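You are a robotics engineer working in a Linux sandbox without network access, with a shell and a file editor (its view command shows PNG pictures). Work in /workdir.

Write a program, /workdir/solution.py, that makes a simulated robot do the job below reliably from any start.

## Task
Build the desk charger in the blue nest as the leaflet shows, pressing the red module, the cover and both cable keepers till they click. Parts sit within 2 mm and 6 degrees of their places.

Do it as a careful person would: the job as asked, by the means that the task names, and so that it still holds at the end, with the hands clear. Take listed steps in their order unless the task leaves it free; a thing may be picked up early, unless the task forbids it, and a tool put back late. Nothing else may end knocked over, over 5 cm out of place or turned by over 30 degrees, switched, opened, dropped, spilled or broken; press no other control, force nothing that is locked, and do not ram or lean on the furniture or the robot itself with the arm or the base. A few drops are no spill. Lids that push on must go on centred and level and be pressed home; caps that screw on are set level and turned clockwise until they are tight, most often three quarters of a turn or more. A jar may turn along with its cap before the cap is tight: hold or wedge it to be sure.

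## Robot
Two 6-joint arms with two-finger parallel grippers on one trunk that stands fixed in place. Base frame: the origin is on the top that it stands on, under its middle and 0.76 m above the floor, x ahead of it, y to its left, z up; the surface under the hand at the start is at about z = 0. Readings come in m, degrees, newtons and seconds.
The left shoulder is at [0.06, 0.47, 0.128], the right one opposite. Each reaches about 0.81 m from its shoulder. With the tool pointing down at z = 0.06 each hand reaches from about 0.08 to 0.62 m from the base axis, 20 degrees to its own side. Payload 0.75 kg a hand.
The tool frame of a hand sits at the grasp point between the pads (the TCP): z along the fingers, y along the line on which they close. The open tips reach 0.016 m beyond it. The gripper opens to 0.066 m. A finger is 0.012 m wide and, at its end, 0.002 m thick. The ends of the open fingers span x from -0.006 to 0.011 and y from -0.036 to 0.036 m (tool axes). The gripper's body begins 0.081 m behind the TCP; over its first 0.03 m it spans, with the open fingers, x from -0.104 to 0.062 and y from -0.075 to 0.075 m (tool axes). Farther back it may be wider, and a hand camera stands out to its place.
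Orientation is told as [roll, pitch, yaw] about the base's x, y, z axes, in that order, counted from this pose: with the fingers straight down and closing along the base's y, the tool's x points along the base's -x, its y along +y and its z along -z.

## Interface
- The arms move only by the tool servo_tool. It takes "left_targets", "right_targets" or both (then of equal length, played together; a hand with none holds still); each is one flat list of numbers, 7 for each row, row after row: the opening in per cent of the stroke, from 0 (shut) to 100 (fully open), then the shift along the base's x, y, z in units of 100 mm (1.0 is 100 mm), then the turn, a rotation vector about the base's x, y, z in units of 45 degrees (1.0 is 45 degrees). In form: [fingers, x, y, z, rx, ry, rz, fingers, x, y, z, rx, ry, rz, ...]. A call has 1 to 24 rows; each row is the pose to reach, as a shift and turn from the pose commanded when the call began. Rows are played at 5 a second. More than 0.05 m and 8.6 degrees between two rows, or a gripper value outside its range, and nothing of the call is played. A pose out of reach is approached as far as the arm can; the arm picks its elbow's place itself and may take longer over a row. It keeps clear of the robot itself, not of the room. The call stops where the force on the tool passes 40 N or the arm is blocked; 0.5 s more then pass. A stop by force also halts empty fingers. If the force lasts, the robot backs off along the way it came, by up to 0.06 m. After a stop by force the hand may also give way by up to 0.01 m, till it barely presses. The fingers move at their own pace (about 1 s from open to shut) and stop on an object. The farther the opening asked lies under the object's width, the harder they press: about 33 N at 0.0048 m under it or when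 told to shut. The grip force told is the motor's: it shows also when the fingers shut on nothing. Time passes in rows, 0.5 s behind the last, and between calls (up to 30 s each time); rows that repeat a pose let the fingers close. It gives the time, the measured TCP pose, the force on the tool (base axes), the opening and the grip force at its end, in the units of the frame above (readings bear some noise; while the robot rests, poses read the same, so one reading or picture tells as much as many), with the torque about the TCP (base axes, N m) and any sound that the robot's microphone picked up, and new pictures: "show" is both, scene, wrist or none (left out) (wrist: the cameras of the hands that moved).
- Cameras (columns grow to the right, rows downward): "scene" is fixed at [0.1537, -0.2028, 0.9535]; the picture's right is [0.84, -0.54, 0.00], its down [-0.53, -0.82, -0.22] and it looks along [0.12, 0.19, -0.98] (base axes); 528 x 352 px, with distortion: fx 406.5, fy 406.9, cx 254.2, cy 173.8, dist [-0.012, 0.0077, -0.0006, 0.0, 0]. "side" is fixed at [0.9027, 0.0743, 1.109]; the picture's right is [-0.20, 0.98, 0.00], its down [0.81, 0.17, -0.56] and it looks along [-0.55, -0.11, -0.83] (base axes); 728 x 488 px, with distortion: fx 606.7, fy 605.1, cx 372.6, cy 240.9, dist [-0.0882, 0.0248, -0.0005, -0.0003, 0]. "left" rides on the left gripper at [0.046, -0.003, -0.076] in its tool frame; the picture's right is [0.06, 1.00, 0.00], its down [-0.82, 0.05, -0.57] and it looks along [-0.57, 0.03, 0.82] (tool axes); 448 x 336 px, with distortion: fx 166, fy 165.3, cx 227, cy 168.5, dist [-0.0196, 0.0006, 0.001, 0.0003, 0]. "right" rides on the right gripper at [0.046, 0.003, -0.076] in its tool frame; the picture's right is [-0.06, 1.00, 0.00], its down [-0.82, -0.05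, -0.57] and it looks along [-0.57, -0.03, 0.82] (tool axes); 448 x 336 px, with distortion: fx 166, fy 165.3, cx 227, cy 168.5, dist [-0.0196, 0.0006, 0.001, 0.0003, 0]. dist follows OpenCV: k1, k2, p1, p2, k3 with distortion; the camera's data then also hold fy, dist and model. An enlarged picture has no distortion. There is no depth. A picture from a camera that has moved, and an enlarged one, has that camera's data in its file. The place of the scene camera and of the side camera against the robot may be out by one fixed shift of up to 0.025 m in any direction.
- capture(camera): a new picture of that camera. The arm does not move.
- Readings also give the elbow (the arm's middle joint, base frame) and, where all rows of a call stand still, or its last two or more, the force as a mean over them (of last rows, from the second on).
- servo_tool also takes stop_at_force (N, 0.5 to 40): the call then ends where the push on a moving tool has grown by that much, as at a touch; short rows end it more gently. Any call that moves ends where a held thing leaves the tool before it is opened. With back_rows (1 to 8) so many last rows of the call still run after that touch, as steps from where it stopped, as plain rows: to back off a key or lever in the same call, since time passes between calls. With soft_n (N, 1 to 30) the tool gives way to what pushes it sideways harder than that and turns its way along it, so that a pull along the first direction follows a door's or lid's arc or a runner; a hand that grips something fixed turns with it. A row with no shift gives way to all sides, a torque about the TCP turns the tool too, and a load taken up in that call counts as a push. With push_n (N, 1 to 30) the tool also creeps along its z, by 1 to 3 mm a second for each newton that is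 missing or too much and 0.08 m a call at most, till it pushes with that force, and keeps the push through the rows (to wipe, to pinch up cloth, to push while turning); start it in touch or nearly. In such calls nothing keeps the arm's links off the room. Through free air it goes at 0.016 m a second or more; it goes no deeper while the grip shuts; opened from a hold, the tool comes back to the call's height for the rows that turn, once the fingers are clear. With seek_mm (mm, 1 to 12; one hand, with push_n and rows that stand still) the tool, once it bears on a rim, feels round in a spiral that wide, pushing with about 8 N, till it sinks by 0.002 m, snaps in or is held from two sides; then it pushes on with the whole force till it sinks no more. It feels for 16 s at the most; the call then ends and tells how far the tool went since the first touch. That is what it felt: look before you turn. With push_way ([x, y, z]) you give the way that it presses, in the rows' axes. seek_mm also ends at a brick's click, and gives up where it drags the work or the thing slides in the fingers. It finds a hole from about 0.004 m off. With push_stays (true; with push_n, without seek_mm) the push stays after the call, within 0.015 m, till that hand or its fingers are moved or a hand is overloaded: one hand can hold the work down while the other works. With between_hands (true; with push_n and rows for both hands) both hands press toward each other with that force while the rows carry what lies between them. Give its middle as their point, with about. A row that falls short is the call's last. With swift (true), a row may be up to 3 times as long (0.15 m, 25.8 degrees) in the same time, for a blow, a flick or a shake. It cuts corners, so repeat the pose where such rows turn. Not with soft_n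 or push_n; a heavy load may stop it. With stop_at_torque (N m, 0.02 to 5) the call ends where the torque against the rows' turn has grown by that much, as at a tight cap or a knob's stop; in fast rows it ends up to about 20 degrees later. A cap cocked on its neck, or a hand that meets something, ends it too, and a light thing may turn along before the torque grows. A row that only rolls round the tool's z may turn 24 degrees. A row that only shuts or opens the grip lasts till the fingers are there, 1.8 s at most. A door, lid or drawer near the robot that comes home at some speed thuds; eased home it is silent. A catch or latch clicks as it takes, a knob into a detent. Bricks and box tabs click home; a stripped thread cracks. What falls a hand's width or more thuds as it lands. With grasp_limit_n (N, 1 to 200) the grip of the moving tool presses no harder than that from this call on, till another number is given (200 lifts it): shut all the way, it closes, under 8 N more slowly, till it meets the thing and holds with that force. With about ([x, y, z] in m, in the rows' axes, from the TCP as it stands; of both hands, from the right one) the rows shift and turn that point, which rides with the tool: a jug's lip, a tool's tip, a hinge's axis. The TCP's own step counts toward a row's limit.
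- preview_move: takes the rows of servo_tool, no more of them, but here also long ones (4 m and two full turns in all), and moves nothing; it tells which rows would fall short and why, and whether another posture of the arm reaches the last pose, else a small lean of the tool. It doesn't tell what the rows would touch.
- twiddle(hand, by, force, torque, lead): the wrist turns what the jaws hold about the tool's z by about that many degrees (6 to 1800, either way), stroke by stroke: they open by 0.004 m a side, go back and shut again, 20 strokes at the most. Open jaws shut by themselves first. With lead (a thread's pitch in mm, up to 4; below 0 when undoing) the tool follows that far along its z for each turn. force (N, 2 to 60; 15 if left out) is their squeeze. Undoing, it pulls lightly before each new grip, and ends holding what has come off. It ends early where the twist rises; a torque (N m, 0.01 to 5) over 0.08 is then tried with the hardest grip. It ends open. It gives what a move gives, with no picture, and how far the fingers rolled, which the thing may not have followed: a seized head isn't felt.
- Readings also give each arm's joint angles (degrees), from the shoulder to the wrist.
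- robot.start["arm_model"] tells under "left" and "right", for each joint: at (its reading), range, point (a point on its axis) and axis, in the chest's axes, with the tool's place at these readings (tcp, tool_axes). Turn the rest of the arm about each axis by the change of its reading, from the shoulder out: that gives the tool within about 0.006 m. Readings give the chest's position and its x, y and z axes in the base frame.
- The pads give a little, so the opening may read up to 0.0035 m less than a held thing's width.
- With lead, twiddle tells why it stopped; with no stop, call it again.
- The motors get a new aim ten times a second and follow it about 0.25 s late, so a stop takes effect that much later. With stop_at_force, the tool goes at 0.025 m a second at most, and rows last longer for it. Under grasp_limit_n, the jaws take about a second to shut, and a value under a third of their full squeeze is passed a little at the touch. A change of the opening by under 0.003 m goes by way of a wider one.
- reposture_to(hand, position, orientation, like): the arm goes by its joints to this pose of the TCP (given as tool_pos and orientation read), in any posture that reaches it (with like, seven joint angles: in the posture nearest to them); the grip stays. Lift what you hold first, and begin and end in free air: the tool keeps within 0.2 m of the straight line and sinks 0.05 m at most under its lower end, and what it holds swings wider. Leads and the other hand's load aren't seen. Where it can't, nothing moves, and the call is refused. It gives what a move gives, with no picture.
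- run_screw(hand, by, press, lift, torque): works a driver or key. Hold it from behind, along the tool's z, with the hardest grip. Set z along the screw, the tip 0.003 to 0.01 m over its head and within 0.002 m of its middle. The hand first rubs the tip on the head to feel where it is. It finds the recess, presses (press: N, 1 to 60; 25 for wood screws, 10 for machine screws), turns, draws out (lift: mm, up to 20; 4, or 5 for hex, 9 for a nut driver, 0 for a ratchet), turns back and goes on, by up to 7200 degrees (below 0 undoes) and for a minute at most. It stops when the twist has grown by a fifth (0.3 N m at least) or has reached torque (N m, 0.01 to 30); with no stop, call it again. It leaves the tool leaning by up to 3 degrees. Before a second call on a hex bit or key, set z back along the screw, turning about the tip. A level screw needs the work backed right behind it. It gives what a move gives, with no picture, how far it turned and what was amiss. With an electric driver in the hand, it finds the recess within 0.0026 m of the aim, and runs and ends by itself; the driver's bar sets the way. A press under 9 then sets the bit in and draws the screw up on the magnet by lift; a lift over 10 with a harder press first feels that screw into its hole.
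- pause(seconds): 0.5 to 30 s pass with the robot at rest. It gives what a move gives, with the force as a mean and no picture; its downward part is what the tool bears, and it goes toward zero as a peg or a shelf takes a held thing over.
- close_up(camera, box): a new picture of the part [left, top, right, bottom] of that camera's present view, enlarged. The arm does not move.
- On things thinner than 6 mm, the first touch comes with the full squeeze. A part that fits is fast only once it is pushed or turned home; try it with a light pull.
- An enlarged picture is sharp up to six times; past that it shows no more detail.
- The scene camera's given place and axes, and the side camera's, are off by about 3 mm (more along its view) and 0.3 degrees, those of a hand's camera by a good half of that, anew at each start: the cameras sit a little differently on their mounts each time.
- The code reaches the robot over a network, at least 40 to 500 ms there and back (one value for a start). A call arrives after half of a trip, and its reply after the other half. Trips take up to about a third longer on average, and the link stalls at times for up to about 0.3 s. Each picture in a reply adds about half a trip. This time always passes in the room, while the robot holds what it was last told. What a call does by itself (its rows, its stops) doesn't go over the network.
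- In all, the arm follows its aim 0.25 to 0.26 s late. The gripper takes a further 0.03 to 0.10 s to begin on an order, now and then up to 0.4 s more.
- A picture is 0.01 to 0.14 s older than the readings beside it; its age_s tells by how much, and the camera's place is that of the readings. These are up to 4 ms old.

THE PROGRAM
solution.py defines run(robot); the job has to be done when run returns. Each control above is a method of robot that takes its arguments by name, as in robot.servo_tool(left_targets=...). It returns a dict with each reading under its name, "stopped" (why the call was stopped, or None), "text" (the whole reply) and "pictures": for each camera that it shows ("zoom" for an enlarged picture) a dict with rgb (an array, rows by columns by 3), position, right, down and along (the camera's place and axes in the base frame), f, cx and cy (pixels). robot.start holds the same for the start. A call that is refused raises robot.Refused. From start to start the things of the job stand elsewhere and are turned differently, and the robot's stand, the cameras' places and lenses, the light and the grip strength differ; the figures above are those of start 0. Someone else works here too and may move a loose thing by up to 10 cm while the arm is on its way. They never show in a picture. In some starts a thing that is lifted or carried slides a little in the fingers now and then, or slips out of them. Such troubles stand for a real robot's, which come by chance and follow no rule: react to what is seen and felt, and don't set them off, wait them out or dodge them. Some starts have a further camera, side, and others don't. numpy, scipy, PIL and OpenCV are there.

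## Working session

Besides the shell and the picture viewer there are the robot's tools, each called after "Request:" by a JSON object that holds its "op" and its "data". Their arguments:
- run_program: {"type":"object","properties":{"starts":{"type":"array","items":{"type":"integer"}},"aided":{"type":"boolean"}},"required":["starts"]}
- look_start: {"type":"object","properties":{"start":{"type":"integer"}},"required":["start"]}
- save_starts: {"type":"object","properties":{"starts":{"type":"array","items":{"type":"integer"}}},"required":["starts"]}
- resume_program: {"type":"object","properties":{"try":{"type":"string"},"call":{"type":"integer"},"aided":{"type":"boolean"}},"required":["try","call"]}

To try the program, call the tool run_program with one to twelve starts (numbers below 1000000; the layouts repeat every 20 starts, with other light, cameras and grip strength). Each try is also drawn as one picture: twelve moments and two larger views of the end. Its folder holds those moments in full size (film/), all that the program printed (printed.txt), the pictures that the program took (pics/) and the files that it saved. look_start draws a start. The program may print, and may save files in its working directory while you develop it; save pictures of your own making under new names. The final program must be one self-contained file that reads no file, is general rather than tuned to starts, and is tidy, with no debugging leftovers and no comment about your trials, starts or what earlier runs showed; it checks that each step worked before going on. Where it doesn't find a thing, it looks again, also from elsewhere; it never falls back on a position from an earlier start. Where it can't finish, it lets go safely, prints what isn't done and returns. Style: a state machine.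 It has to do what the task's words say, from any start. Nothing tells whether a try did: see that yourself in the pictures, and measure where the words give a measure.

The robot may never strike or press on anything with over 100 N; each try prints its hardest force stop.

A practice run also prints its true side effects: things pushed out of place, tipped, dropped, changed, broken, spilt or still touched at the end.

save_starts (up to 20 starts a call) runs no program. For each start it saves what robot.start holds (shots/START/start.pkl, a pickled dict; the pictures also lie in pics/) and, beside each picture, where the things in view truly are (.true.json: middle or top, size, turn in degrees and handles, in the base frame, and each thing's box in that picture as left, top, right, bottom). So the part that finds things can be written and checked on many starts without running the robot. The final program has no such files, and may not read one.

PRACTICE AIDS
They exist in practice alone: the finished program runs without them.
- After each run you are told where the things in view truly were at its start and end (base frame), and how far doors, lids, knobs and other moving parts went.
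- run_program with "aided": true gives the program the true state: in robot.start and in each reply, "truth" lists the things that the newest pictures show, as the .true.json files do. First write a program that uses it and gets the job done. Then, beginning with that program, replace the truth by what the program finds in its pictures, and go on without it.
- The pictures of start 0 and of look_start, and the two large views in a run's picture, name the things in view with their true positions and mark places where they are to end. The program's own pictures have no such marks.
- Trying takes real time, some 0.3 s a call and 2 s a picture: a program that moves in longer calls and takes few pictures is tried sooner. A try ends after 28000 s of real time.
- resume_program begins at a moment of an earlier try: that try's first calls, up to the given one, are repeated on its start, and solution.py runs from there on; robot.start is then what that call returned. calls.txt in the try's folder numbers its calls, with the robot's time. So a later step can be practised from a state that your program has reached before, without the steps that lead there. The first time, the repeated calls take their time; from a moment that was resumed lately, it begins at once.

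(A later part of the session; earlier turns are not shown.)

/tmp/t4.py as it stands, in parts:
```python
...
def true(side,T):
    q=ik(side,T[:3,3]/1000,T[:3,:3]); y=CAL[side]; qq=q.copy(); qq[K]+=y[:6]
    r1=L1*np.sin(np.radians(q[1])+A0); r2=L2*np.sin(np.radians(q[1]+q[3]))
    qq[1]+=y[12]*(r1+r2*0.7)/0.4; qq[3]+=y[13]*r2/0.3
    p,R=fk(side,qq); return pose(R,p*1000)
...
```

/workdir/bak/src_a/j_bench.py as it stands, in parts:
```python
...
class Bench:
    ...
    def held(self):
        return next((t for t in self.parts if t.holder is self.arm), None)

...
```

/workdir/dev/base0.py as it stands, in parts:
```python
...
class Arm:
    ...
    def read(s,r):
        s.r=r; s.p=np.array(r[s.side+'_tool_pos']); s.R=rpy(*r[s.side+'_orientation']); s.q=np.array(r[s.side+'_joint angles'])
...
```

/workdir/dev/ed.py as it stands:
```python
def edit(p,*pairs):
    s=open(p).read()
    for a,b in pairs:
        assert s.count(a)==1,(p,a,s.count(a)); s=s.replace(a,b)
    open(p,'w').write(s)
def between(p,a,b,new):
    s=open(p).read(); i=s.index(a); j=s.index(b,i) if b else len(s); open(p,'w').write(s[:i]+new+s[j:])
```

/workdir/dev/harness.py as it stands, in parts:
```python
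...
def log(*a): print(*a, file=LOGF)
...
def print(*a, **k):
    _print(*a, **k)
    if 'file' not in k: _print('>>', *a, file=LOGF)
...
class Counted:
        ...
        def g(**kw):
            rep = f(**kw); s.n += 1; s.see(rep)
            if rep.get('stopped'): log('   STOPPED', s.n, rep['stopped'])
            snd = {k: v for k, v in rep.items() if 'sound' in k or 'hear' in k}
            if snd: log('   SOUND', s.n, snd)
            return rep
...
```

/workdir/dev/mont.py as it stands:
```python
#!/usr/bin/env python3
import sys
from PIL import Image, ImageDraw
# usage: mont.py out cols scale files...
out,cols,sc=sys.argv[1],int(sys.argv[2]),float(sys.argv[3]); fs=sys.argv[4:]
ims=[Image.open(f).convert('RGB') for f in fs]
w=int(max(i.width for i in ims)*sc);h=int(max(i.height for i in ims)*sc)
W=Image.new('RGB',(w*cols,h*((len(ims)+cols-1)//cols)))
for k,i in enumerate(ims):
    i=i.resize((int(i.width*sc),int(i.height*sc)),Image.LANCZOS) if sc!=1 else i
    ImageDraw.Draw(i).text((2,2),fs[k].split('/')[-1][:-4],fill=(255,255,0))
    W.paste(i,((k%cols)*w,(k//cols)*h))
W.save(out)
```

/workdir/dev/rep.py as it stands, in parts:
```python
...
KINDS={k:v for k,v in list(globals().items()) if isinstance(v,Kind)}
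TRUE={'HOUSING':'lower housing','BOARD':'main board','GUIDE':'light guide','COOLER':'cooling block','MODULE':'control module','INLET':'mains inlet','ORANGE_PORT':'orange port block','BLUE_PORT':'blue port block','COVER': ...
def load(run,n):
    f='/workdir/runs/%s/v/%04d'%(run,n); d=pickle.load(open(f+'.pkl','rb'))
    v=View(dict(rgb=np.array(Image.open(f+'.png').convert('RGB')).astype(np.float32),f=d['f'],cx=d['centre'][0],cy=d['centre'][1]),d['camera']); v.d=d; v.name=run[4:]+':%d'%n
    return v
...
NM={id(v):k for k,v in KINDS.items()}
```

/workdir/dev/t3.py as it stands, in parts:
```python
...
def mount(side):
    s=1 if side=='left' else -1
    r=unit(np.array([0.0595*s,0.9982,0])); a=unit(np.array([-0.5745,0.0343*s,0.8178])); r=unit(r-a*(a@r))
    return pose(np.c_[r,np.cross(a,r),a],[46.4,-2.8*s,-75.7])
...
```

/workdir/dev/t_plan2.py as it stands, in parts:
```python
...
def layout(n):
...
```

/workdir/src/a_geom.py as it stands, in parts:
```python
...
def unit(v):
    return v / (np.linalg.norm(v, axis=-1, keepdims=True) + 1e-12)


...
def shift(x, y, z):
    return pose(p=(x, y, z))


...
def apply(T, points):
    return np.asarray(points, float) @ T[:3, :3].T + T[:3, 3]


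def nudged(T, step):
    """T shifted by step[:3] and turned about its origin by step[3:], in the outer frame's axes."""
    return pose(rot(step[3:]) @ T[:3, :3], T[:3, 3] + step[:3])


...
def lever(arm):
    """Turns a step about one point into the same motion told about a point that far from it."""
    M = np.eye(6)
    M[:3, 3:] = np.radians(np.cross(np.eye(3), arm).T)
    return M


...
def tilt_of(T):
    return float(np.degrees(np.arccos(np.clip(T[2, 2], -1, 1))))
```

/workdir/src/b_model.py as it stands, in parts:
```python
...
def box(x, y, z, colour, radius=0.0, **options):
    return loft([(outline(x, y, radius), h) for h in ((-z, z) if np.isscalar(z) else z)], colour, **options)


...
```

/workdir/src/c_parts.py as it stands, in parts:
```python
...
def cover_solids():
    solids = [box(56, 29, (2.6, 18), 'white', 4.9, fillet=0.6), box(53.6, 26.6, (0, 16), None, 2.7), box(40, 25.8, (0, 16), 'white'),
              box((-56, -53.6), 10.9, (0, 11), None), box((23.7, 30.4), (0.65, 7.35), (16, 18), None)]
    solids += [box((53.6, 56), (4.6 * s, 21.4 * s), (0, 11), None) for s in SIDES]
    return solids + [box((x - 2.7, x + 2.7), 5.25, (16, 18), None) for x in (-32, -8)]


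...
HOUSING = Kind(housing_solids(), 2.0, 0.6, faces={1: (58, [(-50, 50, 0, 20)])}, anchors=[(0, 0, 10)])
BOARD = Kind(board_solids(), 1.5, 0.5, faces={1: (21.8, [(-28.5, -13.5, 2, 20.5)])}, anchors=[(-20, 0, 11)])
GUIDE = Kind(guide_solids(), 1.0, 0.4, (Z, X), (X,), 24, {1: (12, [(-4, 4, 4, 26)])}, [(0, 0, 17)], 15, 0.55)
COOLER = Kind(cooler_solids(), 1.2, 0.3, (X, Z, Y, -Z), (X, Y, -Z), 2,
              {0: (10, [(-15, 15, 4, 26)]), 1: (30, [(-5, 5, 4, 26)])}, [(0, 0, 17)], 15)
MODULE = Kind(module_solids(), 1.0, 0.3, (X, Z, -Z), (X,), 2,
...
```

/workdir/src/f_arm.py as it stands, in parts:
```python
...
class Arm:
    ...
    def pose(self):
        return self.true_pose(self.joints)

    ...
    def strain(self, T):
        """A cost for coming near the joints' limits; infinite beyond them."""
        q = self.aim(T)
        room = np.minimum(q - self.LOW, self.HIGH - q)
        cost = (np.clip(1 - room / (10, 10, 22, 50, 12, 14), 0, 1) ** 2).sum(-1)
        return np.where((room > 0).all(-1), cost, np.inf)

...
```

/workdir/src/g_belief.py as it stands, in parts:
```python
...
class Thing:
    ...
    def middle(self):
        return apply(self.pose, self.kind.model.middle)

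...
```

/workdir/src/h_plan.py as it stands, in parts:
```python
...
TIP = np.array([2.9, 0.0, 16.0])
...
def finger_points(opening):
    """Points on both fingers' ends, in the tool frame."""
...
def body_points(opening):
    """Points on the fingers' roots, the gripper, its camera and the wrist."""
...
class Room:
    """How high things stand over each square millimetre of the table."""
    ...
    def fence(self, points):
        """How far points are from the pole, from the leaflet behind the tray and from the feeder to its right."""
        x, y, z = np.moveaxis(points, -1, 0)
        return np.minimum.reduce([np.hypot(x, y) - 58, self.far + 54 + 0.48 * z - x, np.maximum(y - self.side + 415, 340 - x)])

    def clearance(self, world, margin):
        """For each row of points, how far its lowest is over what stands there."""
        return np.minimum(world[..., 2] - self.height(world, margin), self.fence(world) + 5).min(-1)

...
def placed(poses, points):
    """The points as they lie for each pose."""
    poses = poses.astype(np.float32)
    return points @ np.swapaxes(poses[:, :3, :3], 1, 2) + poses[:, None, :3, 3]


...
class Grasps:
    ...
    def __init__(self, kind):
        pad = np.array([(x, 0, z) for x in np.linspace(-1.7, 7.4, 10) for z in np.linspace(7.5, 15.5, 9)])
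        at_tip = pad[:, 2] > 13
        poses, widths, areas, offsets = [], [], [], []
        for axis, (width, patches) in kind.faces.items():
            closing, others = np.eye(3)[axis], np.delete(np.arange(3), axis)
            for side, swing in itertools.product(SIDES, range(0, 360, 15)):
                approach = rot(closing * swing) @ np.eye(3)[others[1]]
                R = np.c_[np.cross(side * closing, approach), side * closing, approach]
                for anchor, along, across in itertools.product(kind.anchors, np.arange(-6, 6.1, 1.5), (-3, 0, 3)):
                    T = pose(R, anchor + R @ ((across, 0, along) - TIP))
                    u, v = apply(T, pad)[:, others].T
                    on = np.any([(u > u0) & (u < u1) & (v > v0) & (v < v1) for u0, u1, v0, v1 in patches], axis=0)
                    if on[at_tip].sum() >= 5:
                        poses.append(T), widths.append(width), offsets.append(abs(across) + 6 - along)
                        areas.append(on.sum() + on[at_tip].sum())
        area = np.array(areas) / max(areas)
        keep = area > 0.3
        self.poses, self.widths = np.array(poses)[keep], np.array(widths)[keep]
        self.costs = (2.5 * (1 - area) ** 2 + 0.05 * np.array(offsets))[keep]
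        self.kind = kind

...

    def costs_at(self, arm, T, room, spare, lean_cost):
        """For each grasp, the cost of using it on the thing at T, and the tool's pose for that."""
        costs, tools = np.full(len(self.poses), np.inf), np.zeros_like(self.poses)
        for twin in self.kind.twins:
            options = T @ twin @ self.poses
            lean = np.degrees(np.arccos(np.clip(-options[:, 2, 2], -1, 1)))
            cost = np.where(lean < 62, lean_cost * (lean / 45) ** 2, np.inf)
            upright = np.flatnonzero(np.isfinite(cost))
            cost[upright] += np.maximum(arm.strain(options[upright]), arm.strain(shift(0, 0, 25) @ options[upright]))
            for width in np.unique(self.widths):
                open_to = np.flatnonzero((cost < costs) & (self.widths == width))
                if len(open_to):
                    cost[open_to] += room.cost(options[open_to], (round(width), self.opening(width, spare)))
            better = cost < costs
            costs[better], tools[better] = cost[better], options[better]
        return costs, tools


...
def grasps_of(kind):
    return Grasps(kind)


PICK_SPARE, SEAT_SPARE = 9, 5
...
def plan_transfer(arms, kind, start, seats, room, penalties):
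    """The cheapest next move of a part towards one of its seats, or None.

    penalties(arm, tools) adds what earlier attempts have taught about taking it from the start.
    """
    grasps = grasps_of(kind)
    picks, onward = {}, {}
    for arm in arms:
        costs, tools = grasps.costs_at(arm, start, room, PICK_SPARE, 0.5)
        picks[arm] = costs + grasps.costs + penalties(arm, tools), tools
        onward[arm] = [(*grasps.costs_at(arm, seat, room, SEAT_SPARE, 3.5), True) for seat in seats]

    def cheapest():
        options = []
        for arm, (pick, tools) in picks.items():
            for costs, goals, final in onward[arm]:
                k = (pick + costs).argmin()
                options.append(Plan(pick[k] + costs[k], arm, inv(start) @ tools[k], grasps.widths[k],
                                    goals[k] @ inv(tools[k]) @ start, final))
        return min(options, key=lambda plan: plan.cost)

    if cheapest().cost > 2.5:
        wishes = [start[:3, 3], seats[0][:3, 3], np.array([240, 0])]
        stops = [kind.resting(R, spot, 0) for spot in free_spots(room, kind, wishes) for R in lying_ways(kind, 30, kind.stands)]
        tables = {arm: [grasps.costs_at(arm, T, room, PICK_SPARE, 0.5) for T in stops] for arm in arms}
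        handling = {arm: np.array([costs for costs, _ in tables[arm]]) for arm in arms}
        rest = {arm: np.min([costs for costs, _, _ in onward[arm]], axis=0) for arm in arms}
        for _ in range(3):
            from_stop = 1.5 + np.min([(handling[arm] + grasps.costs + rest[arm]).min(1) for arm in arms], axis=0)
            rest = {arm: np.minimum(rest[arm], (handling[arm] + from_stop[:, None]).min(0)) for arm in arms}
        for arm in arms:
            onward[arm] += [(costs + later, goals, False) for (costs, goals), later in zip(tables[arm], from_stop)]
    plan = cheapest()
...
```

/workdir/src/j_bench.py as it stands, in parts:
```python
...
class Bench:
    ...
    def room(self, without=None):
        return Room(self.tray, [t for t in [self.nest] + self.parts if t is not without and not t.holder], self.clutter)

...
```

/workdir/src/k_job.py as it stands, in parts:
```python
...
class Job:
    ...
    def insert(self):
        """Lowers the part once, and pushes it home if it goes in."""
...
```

View /tmp/m.png

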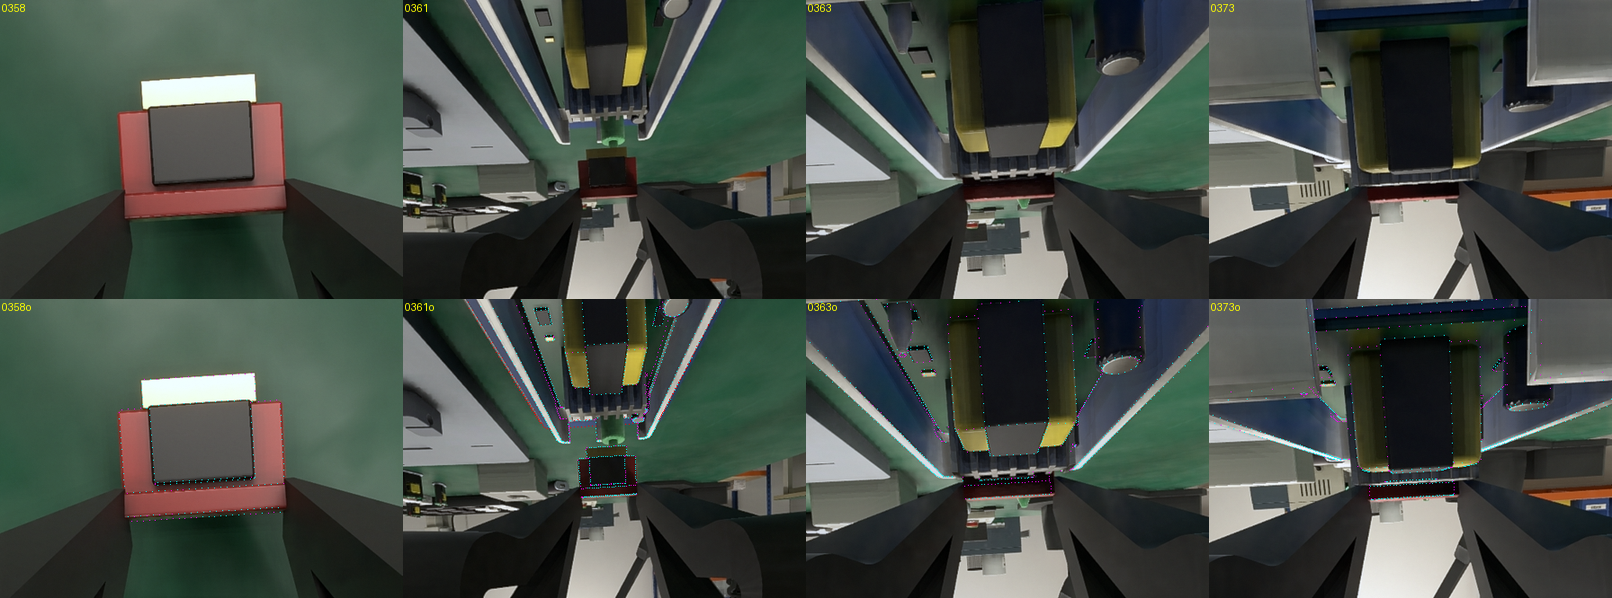

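```bash
cd /workdir; cat > dev/t_slip2.py <<'E'
exec(open('/workdir/dev/rep.py').read())
for d in sorted(glob.glob('/workdir/runs/'+sys.argv[1])):
    run=os.path.basename(d); st=''; cnt=0
    if not os.path.exists(d+'/log.txt'): continue
    for l in open(d+'/log.txt'):
        w=l.split()
        if l.startswith('STATE'): st=w[-3]
        elif w[0]=='track' and w[1].isdigit() and st in ('pick','align','put_down') and w[2] not in('NEST','TRAY'):
            e=pickle.load(open(d+'/v/%s.pkl'%w[1],'rb')); held=[t for t in e['things'] if t[2]]
            if not held or held[0][0]!=w[2]: continue
            sup,inn=[np.array([float(x) for x in g.split()]) for g in re.findall(r'\[(.*?)\]',l)]; z=float(w[-1]); cnt+=1
            if w[3]=='NO' or z>4.5:
                T=held[0][1]; k=KINDS[w[2]]; R=e['tool'][:3,:3]; tip=apply(e['tool'],TIP*(1,1,0.7)); mv=lever(tip-T[:3,3])@inn
                tr=[t for t in e['truth'] or [] if t['name']==TRUE[w[2]]]; tr=min(tr,key=lambda t:np.linalg.norm(np.array(t['centre'])*1000-T[:3,3])) if tr else dict(tilt=-1)
                print(run[4:],w[1],st[:5],w[2][:6],w[3],sup,'at pads',(mv[:3]@R).round(1),(mv[3:]@R).round(),'z',z,'tilt bel %d new %d true %d'%(tilt_of(T),tilt_of(nudged(T,inn)),tr['tilt']))
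E
python dev/t_slip2.py '02[23]*' | sed -E 's/ +/ /g; s/\[ /[/g' | cut -c1-150
```

```text
start1 0138 align GUIDE NO [0.26 0.26] at pads [-0.3 0.1 0.7] [-0. 1. -0.] z -1.0 tilt bel 0 new 0 true 1
start2 0437 put_d COVER OK [0.92 0.92] at pads [-0.3 -0. 3. ] [-0. 0. 0.] z 11.4 tilt bel 0 new 0 true 1
start2 0619 align COVER OK [0.89 0.89] at pads [-0.2 -0.1 2.4] [0. 0. 0.] z 8.0 tilt bel 1 new 0 true 1
start2 0667 align COVER OK [0.9 0.91] at pads [-0.2 -0.1 2.4] [0. 0. 0.] z 8.3 tilt bel 1 new 0 true 1
start2 0671 put_d COVER OK [0.91 0.91] at pads [-0.7 0. 3.3] [-0. 0. -0.] z 10.1 tilt bel 0 new 0 true 0
start2 0721 put_d COVER OK [0.92 0.92] at pads [-0.3 0. 2.5] [-0. 0. -0.] z 9.4 tilt bel 0 new 0 true 1
start2 0815 align COVER OK [0.9 0.9] at pads [0.4 0. -0.1] [-1. 4. 0.] z 11.0 tilt bel 1 new 3 true 4
start5 0125 align GUIDE NO [0.33 0.34] at pads [-0.8 -0.2 2.4] [0. 2. -0.] z -1.0 tilt bel 0 new 1 true 1
start6 0129 align GUIDE NO [0.29 0.28] at pads [-0.3 -0.3 0.5] [1. -1. 1.] z -1.0 tilt bel 0 new 1 true 2
start6 0195 pick GUIDE OK [0.1 0.47] at pads [-2.5 -0.1 -1. ] [-0. 0. -0.] z 5.3 tilt bel 89 new 89 true 89
start6 0674 align COVER OK [0.76 0.76] at pads [-0. -0.2 -0.8] [1. 1. -0.] z 4.6 tilt bel 0 new 1 true 0
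start101 0332 pick MODULE OK [0.54 0.54] at pads [-1.5 0.1 0.7] [-1. 7. -0.] z 4.7 tilt bel 89 new 96 true 90
start101 0363 align MODULE OK [0.56 0.5 ] at pads [-3.1 -0.7 4.9] [0. 8. 1.] z 8.0 tilt bel 0 new 8 true 1
start101 0388 align MODULE OK [0.51 0.66] at pads [-2.4 1.2 5.2] [3. -1. 1.] z 6.2 tilt bel 0 new 0 true 7
start103 0041 pick HOUSIN OK [0.42 0.8 ] at pads [-2.6 0.2 10.9] [-1. -3. -0.] z 20.2 tilt bel 1 new 3 true 4
start103 0155 put_d COOLER OK [0.64 0.64] at pads [-0.1 0. 2.3] [0. -1. 0.] z 5.9 tilt bel 90 new 89 true 90
start103 0259 align MODULE OK [0.5 0.51] at pads [0.5 0.1 -0.2] [-1. 3. -0.] z 4.9 tilt bel 0 new 2 true 1
start103 0573 align COVER OK [0.8 0.8] at pads [0.2 0. 3.4] [-0. 1. 0.] z 12.6 tilt bel 0 new 0 true 1
start103 0575 align COVER OK [0.84 0.85] at pads [0.2 -0. 6.2] [-0. 1. 0.] z 20.5 tilt bel 0 new 0 true 1
start103 0686 align KEEPER OK [0.67 0.67] at pads [1.2 0.1 1.9] [-0. -3. 0.] z 11.2 tilt bel 0 new 2 true 1
start108 0076 align BOARD OK [0.39 0.54] at pads [0.1 -0. 1.7] [0. 6. 0.] z 17.7 tilt bel 0 new 5 true 6
start108 0219 align MODULE OK [0.42 0.5 ] at pads [-1.3 -0.1 3.9] [-1. 14. -0.] z 20.4 tilt bel 0 new 14 true 0
start108 0221 align MODULE OK [0.63 0.6 ] at pads [-2.1 1.3 4.8] [1. -0. 0.] z 4.8 tilt bel 0 new 0 true 14
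```

```bash
cd /workdir; cat > /tmp/t2.py <<'E'
__name__='x'
exec(open('/workdir/dev/t_plan2.py').read())
for n,kind in ((0,BOARD),(14,BOARD),(7,COOLER)):
    th,cl=layout(n); part=next(t for t in th if t.kind is kind); room=Room(th[0],[t for t in th[1:] if t is not part and t.kind is not HOUSING],cl); g=grasps_of(kind)
    print(n,part.middle,part.pose[:3,:3].round(2).tolist(),'far',room.far,'side',room.side)
    print('  near',[(NM[id(t.kind)],t.middle.round().tolist()) for t in th[2:] if t is not part and np.linalg.norm(t.middle-part.middle)<90])
    for a in A:
        o=np.vstack([part.pose@tw@g.poses for tw in kind.twins]); W=np.tile(g.widths,len(kind.twins)); lean=np.degrees(np.arccos(-o[:,2,2])); k=lean<62; o=o[k]; W=W[k]
        s=np.maximum(a.strain(o),a.strain(shift(0,0,25)@o)); ok=np.isfinite(s)
        if not ok.any(): print('  ',a.side,len(o),'unreachable'); continue
        o=o[ok]; W=W[ok]
        body=np.array([room.clearance(placed(T[None],body_points(round(w+9))),5)[0] for T,w in zip(o,W)]); fen=np.array([room.fence(placed(T[None],body_points(round(w+9)))).min() for T,w in zip(o,W)])
        fin=np.array([min(room.clearance(placed(T[None],finger_points(round(x))),1)[0] for x in (w,w+9)) for T,w in zip(o,W)])
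        print('  ',a.side,len(o),'body ok',(body>4).sum(),'max',body.max().round(1),'fence max',fen.max().round(1),'fingers ok',(fin>0.2).sum(),'max',fin.max().round(1),'both',((body>4)&(fin>0.2)).sum(),'min lean',lean[k][ok].min().round())
E
export OMP_NUM_THREADS=1; python /tmp/t2.py; python dev/mont.py /tmp/m.png 2 0.55 $(ls runs/023_start100/v/*p.jpg | tail -1) $(ls runs/023_start114/v/*p.jpg | tail -1)
```

```text
0 [ 517. -119.   18.] [[0.16, 0.94, 0.31], [-0.99, 0.15, 0.04], [-0.01, -0.31, 0.95]] far 495.01669156648484 side -22.0
  near [('BLUE_PORT', [517.0, -65.0, 9.0])]
   left 476 unreachable
   right 98 body ok 0 max -38.3 fence max -43.3 fingers ok 98 max 13.7 both 0 min lean 48.0
14 [503. -95.  20.] [[-0.02, -0.9, 0.43], [1.0, -0.02, 0.01], [0.0, 0.43, 0.9]] far 495.17182370560056 side 28.0
  near [('GUIDE', [519.0, -29.0, 16.0])]
   left 374 unreachable
   right 108 body ok 0 max -23.6 fence max -28.6 fingers ok 108 max 16.7 both 0 min lean 39.0
7 [ 506. -225.   12.] [[0.39, -0.87, 0.31], [0.04, -0.32, -0.95], [0.92, 0.38, -0.09]] far 495.1653131732907 side -72.0
  near [('KEEPER', [469.0, -186.0, 19.0])]
   left 694 unreachable
   right 314 body ok 0 max -29.0 fence max -34.0 fingers ok 148 max 4.5 both 0 min lean 23.0
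```

View /tmp/m.png

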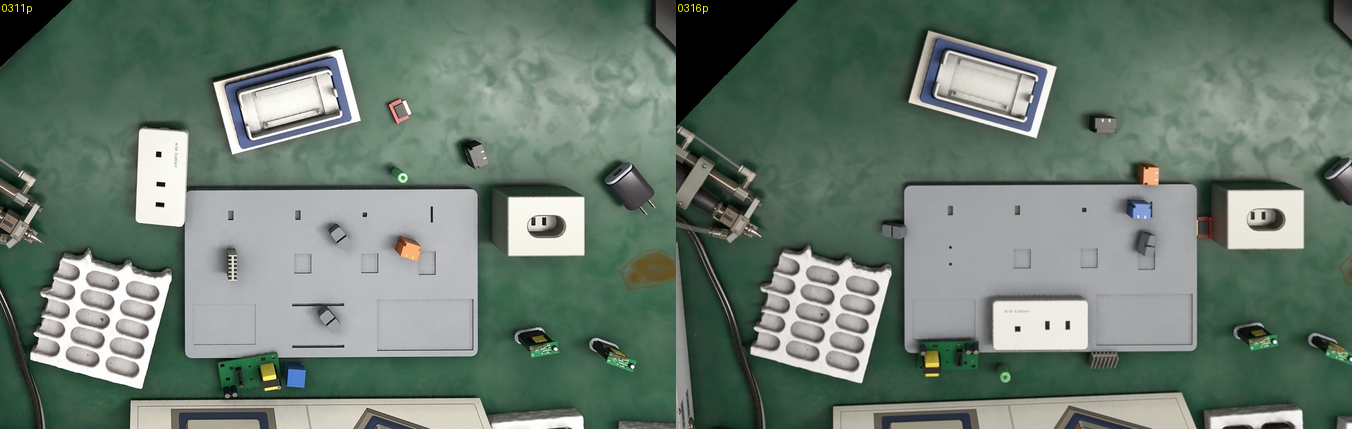

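```bash
cd /workdir; cp -r src bak/src_c; python - <<'E'
import sys; sys.path.insert(0,'dev')
from ed import *
edit('src/c_parts.py',
("faces={1: (21.8, [(-28.5, -13.5, 2, 20.5)])}, anchors=[(-20, 0, 11)])",
 "anchors=[(-21, 0, 11)],\n             faces={0: (21.7, [(-5.4, 5.4, 2, 21)]), 1: (21.8, [(-28.5, -13.5, 2, 20.5)])})"),
("{0: (10, [(-15, 15, 4, 26)]), 1: (30, [(-5, 5, 4, 26)])}, [(0, 0, 17)], 15)",
 "{0: (10, [(-15, 15, 4, 26)]), 1: (30, [(-5, 5, 4, 26)]), 2: (22, [(-5, 5, -8, 8)])}, [(0, 0, 17)], 15)"),
("""    return solids + [box((x - 2.7, x + 2.7), 5.25, (16, 18), None) for x in (-32, -8)]""",
 """    solids += [box((x - 2.7, x + 2.7), 5.25, (16, 18), None) for x in (-32, -8)]
    return solids"""),
)
edit('src/h_plan.py',
("""                    T = pose(R, anchor + R @ ((across, 0, along) - TIP))
""","""                    T = pose(R, anchor + R @ ((across, 0, along) - TIP))
"""),
("self.costs = (2.5 * (1 - area) ** 2","self.costs = (4 * (1 - area) ** 2"),
("""    def costs_at(self, arm, T, room, spare, lean_cost):
        \"\"\"For each grasp, the cost of using it on the thing at T, and the tool's pose for that.\"\"\"
        costs, tools = np.full(len(self.poses), np.inf), np.zeros_like(self.poses)
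""","""    def costs_at(self, arm, T, room, seated=False):
        \"\"\"For each grasp, the cost of using it on the thing at T, and the tool's pose for that.\"\"\"
        costs, tools = np.full(len(self.poses), np.inf), np.zeros_like(self.poses)
        spare = SEAT_SPARE if seated else PICK_SPARE
"""),
("""            cost = np.where(lean < 62, lean_cost * (lean / 45) ** 2, np.inf)
""","""            slant = np.degrees(np.arccos(options[:, 2, :3] @ unit(arm.mount[:3, 3] - TIP)))
            cost = np.where(lean < 62, (lean / 45) ** 2 * (0.5 + 3 * seated) + seated * (np.maximum(slant - 35, 0) / 35) ** 2, np.inf)
"""),
("grasps.costs_at(arm, start, room, PICK_SPARE, 0.5)","grasps.costs_at(arm, start, room)"),
("grasps.costs_at(arm, seat, room, SEAT_SPARE, 3.5)","grasps.costs_at(arm, seat, room, seated=True)"),
("grasps.costs_at(arm, T, room, PICK_SPARE, 0.5)","grasps.costs_at(arm, T, room)"),
)
E
grep -n "anchor" src/h_plan.py; python - <<'E'
import json
t=json.load(open('/workdir/shots/14/pics/000_scene.true.json'))
for x in t['things']:
    if not any(k in x['name'] for k in ('port','keeper','inlet','module','guide','cool','housing','cover','nest')): print(x['name'],x['centre'],x['size'],x['yaw'])
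E
```

```text
158:                for anchor, along, across in itertools.product(kind.anchors, np.arange(-6, 6.1, 1.5), (-3, 0, 3)):
159:                    T = pose(R, anchor + R @ ((across, 0, along) - TIP))
main board [0.503, -0.095, 0.02] [0.072, 0.046, 0.022] 91.0
kit tray [0.395, 0.028, 0.006] [0.35, 0.2, 0.012] -90.0
closing jig [0.33, 0.27, 0.021] [0.09, 0.07, 0.042] -90.0
torn foam tray [0.446, -0.244, 0.01] [0.132, 0.135, 0.02] -105.0
screwed charger board [0.475, 0.27, 0.02] [0.038, 0.016, 0.04] -80.0
```

```bash
cd /workdir; ls; wc -l src/*.py; ls runs | tail -5; ls dev
```

```text
bak
dev
pics
runs
shots
solution.py
src
start0
   100 src/a_geom.py
   187 src/b_model.py
   148 src/c_parts.py
   248 src/d_fit.py
   204 src/e_find.py
   196 src/f_arm.py
   196 src/g_belief.py
   269 src/h_plan.py
   346 src/j_bench.py
   423 src/k_job.py
  2317 total
023_start103
023_start105
023_start108
023_start114
024_start114
P.json
base0.py
cad.py
cad2.py
cad_bak1.py
cal.py
data7.py
e1.py
e2.py
e3.py
e4.py
e5.py
e6.py
e7.py
ed.py
harness.py
lab.py
lay0.pkl
lay1.pkl
lay10.pkl
lay11.pkl
lay12.pkl
lay13.pkl
lay14.pkl
lay15.pkl
lay16.pkl
lay17.pkl
lay18.pkl
lay19.pkl
lay2.pkl
lay3.pkl
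lay4.pkl
lay5.pkl
lay6.pkl
lay7.pkl
lay8.pkl
lay9.pkl
lg.sh
mk.py
mont.py
nest_poses.pkl
pano7.py
pecks.py
rep.py
t3.py
t6.py
t7.py
t_fit.py
t_lay.py
t_loc.py
t_pano.py
t_plan.py
t_plan2.py
t_rec.py
t_rel.py
t_scan.py
t_slip.py
t_slip2.py
tune.py
tune2.py
x1.py
x2.py
x3.py
```

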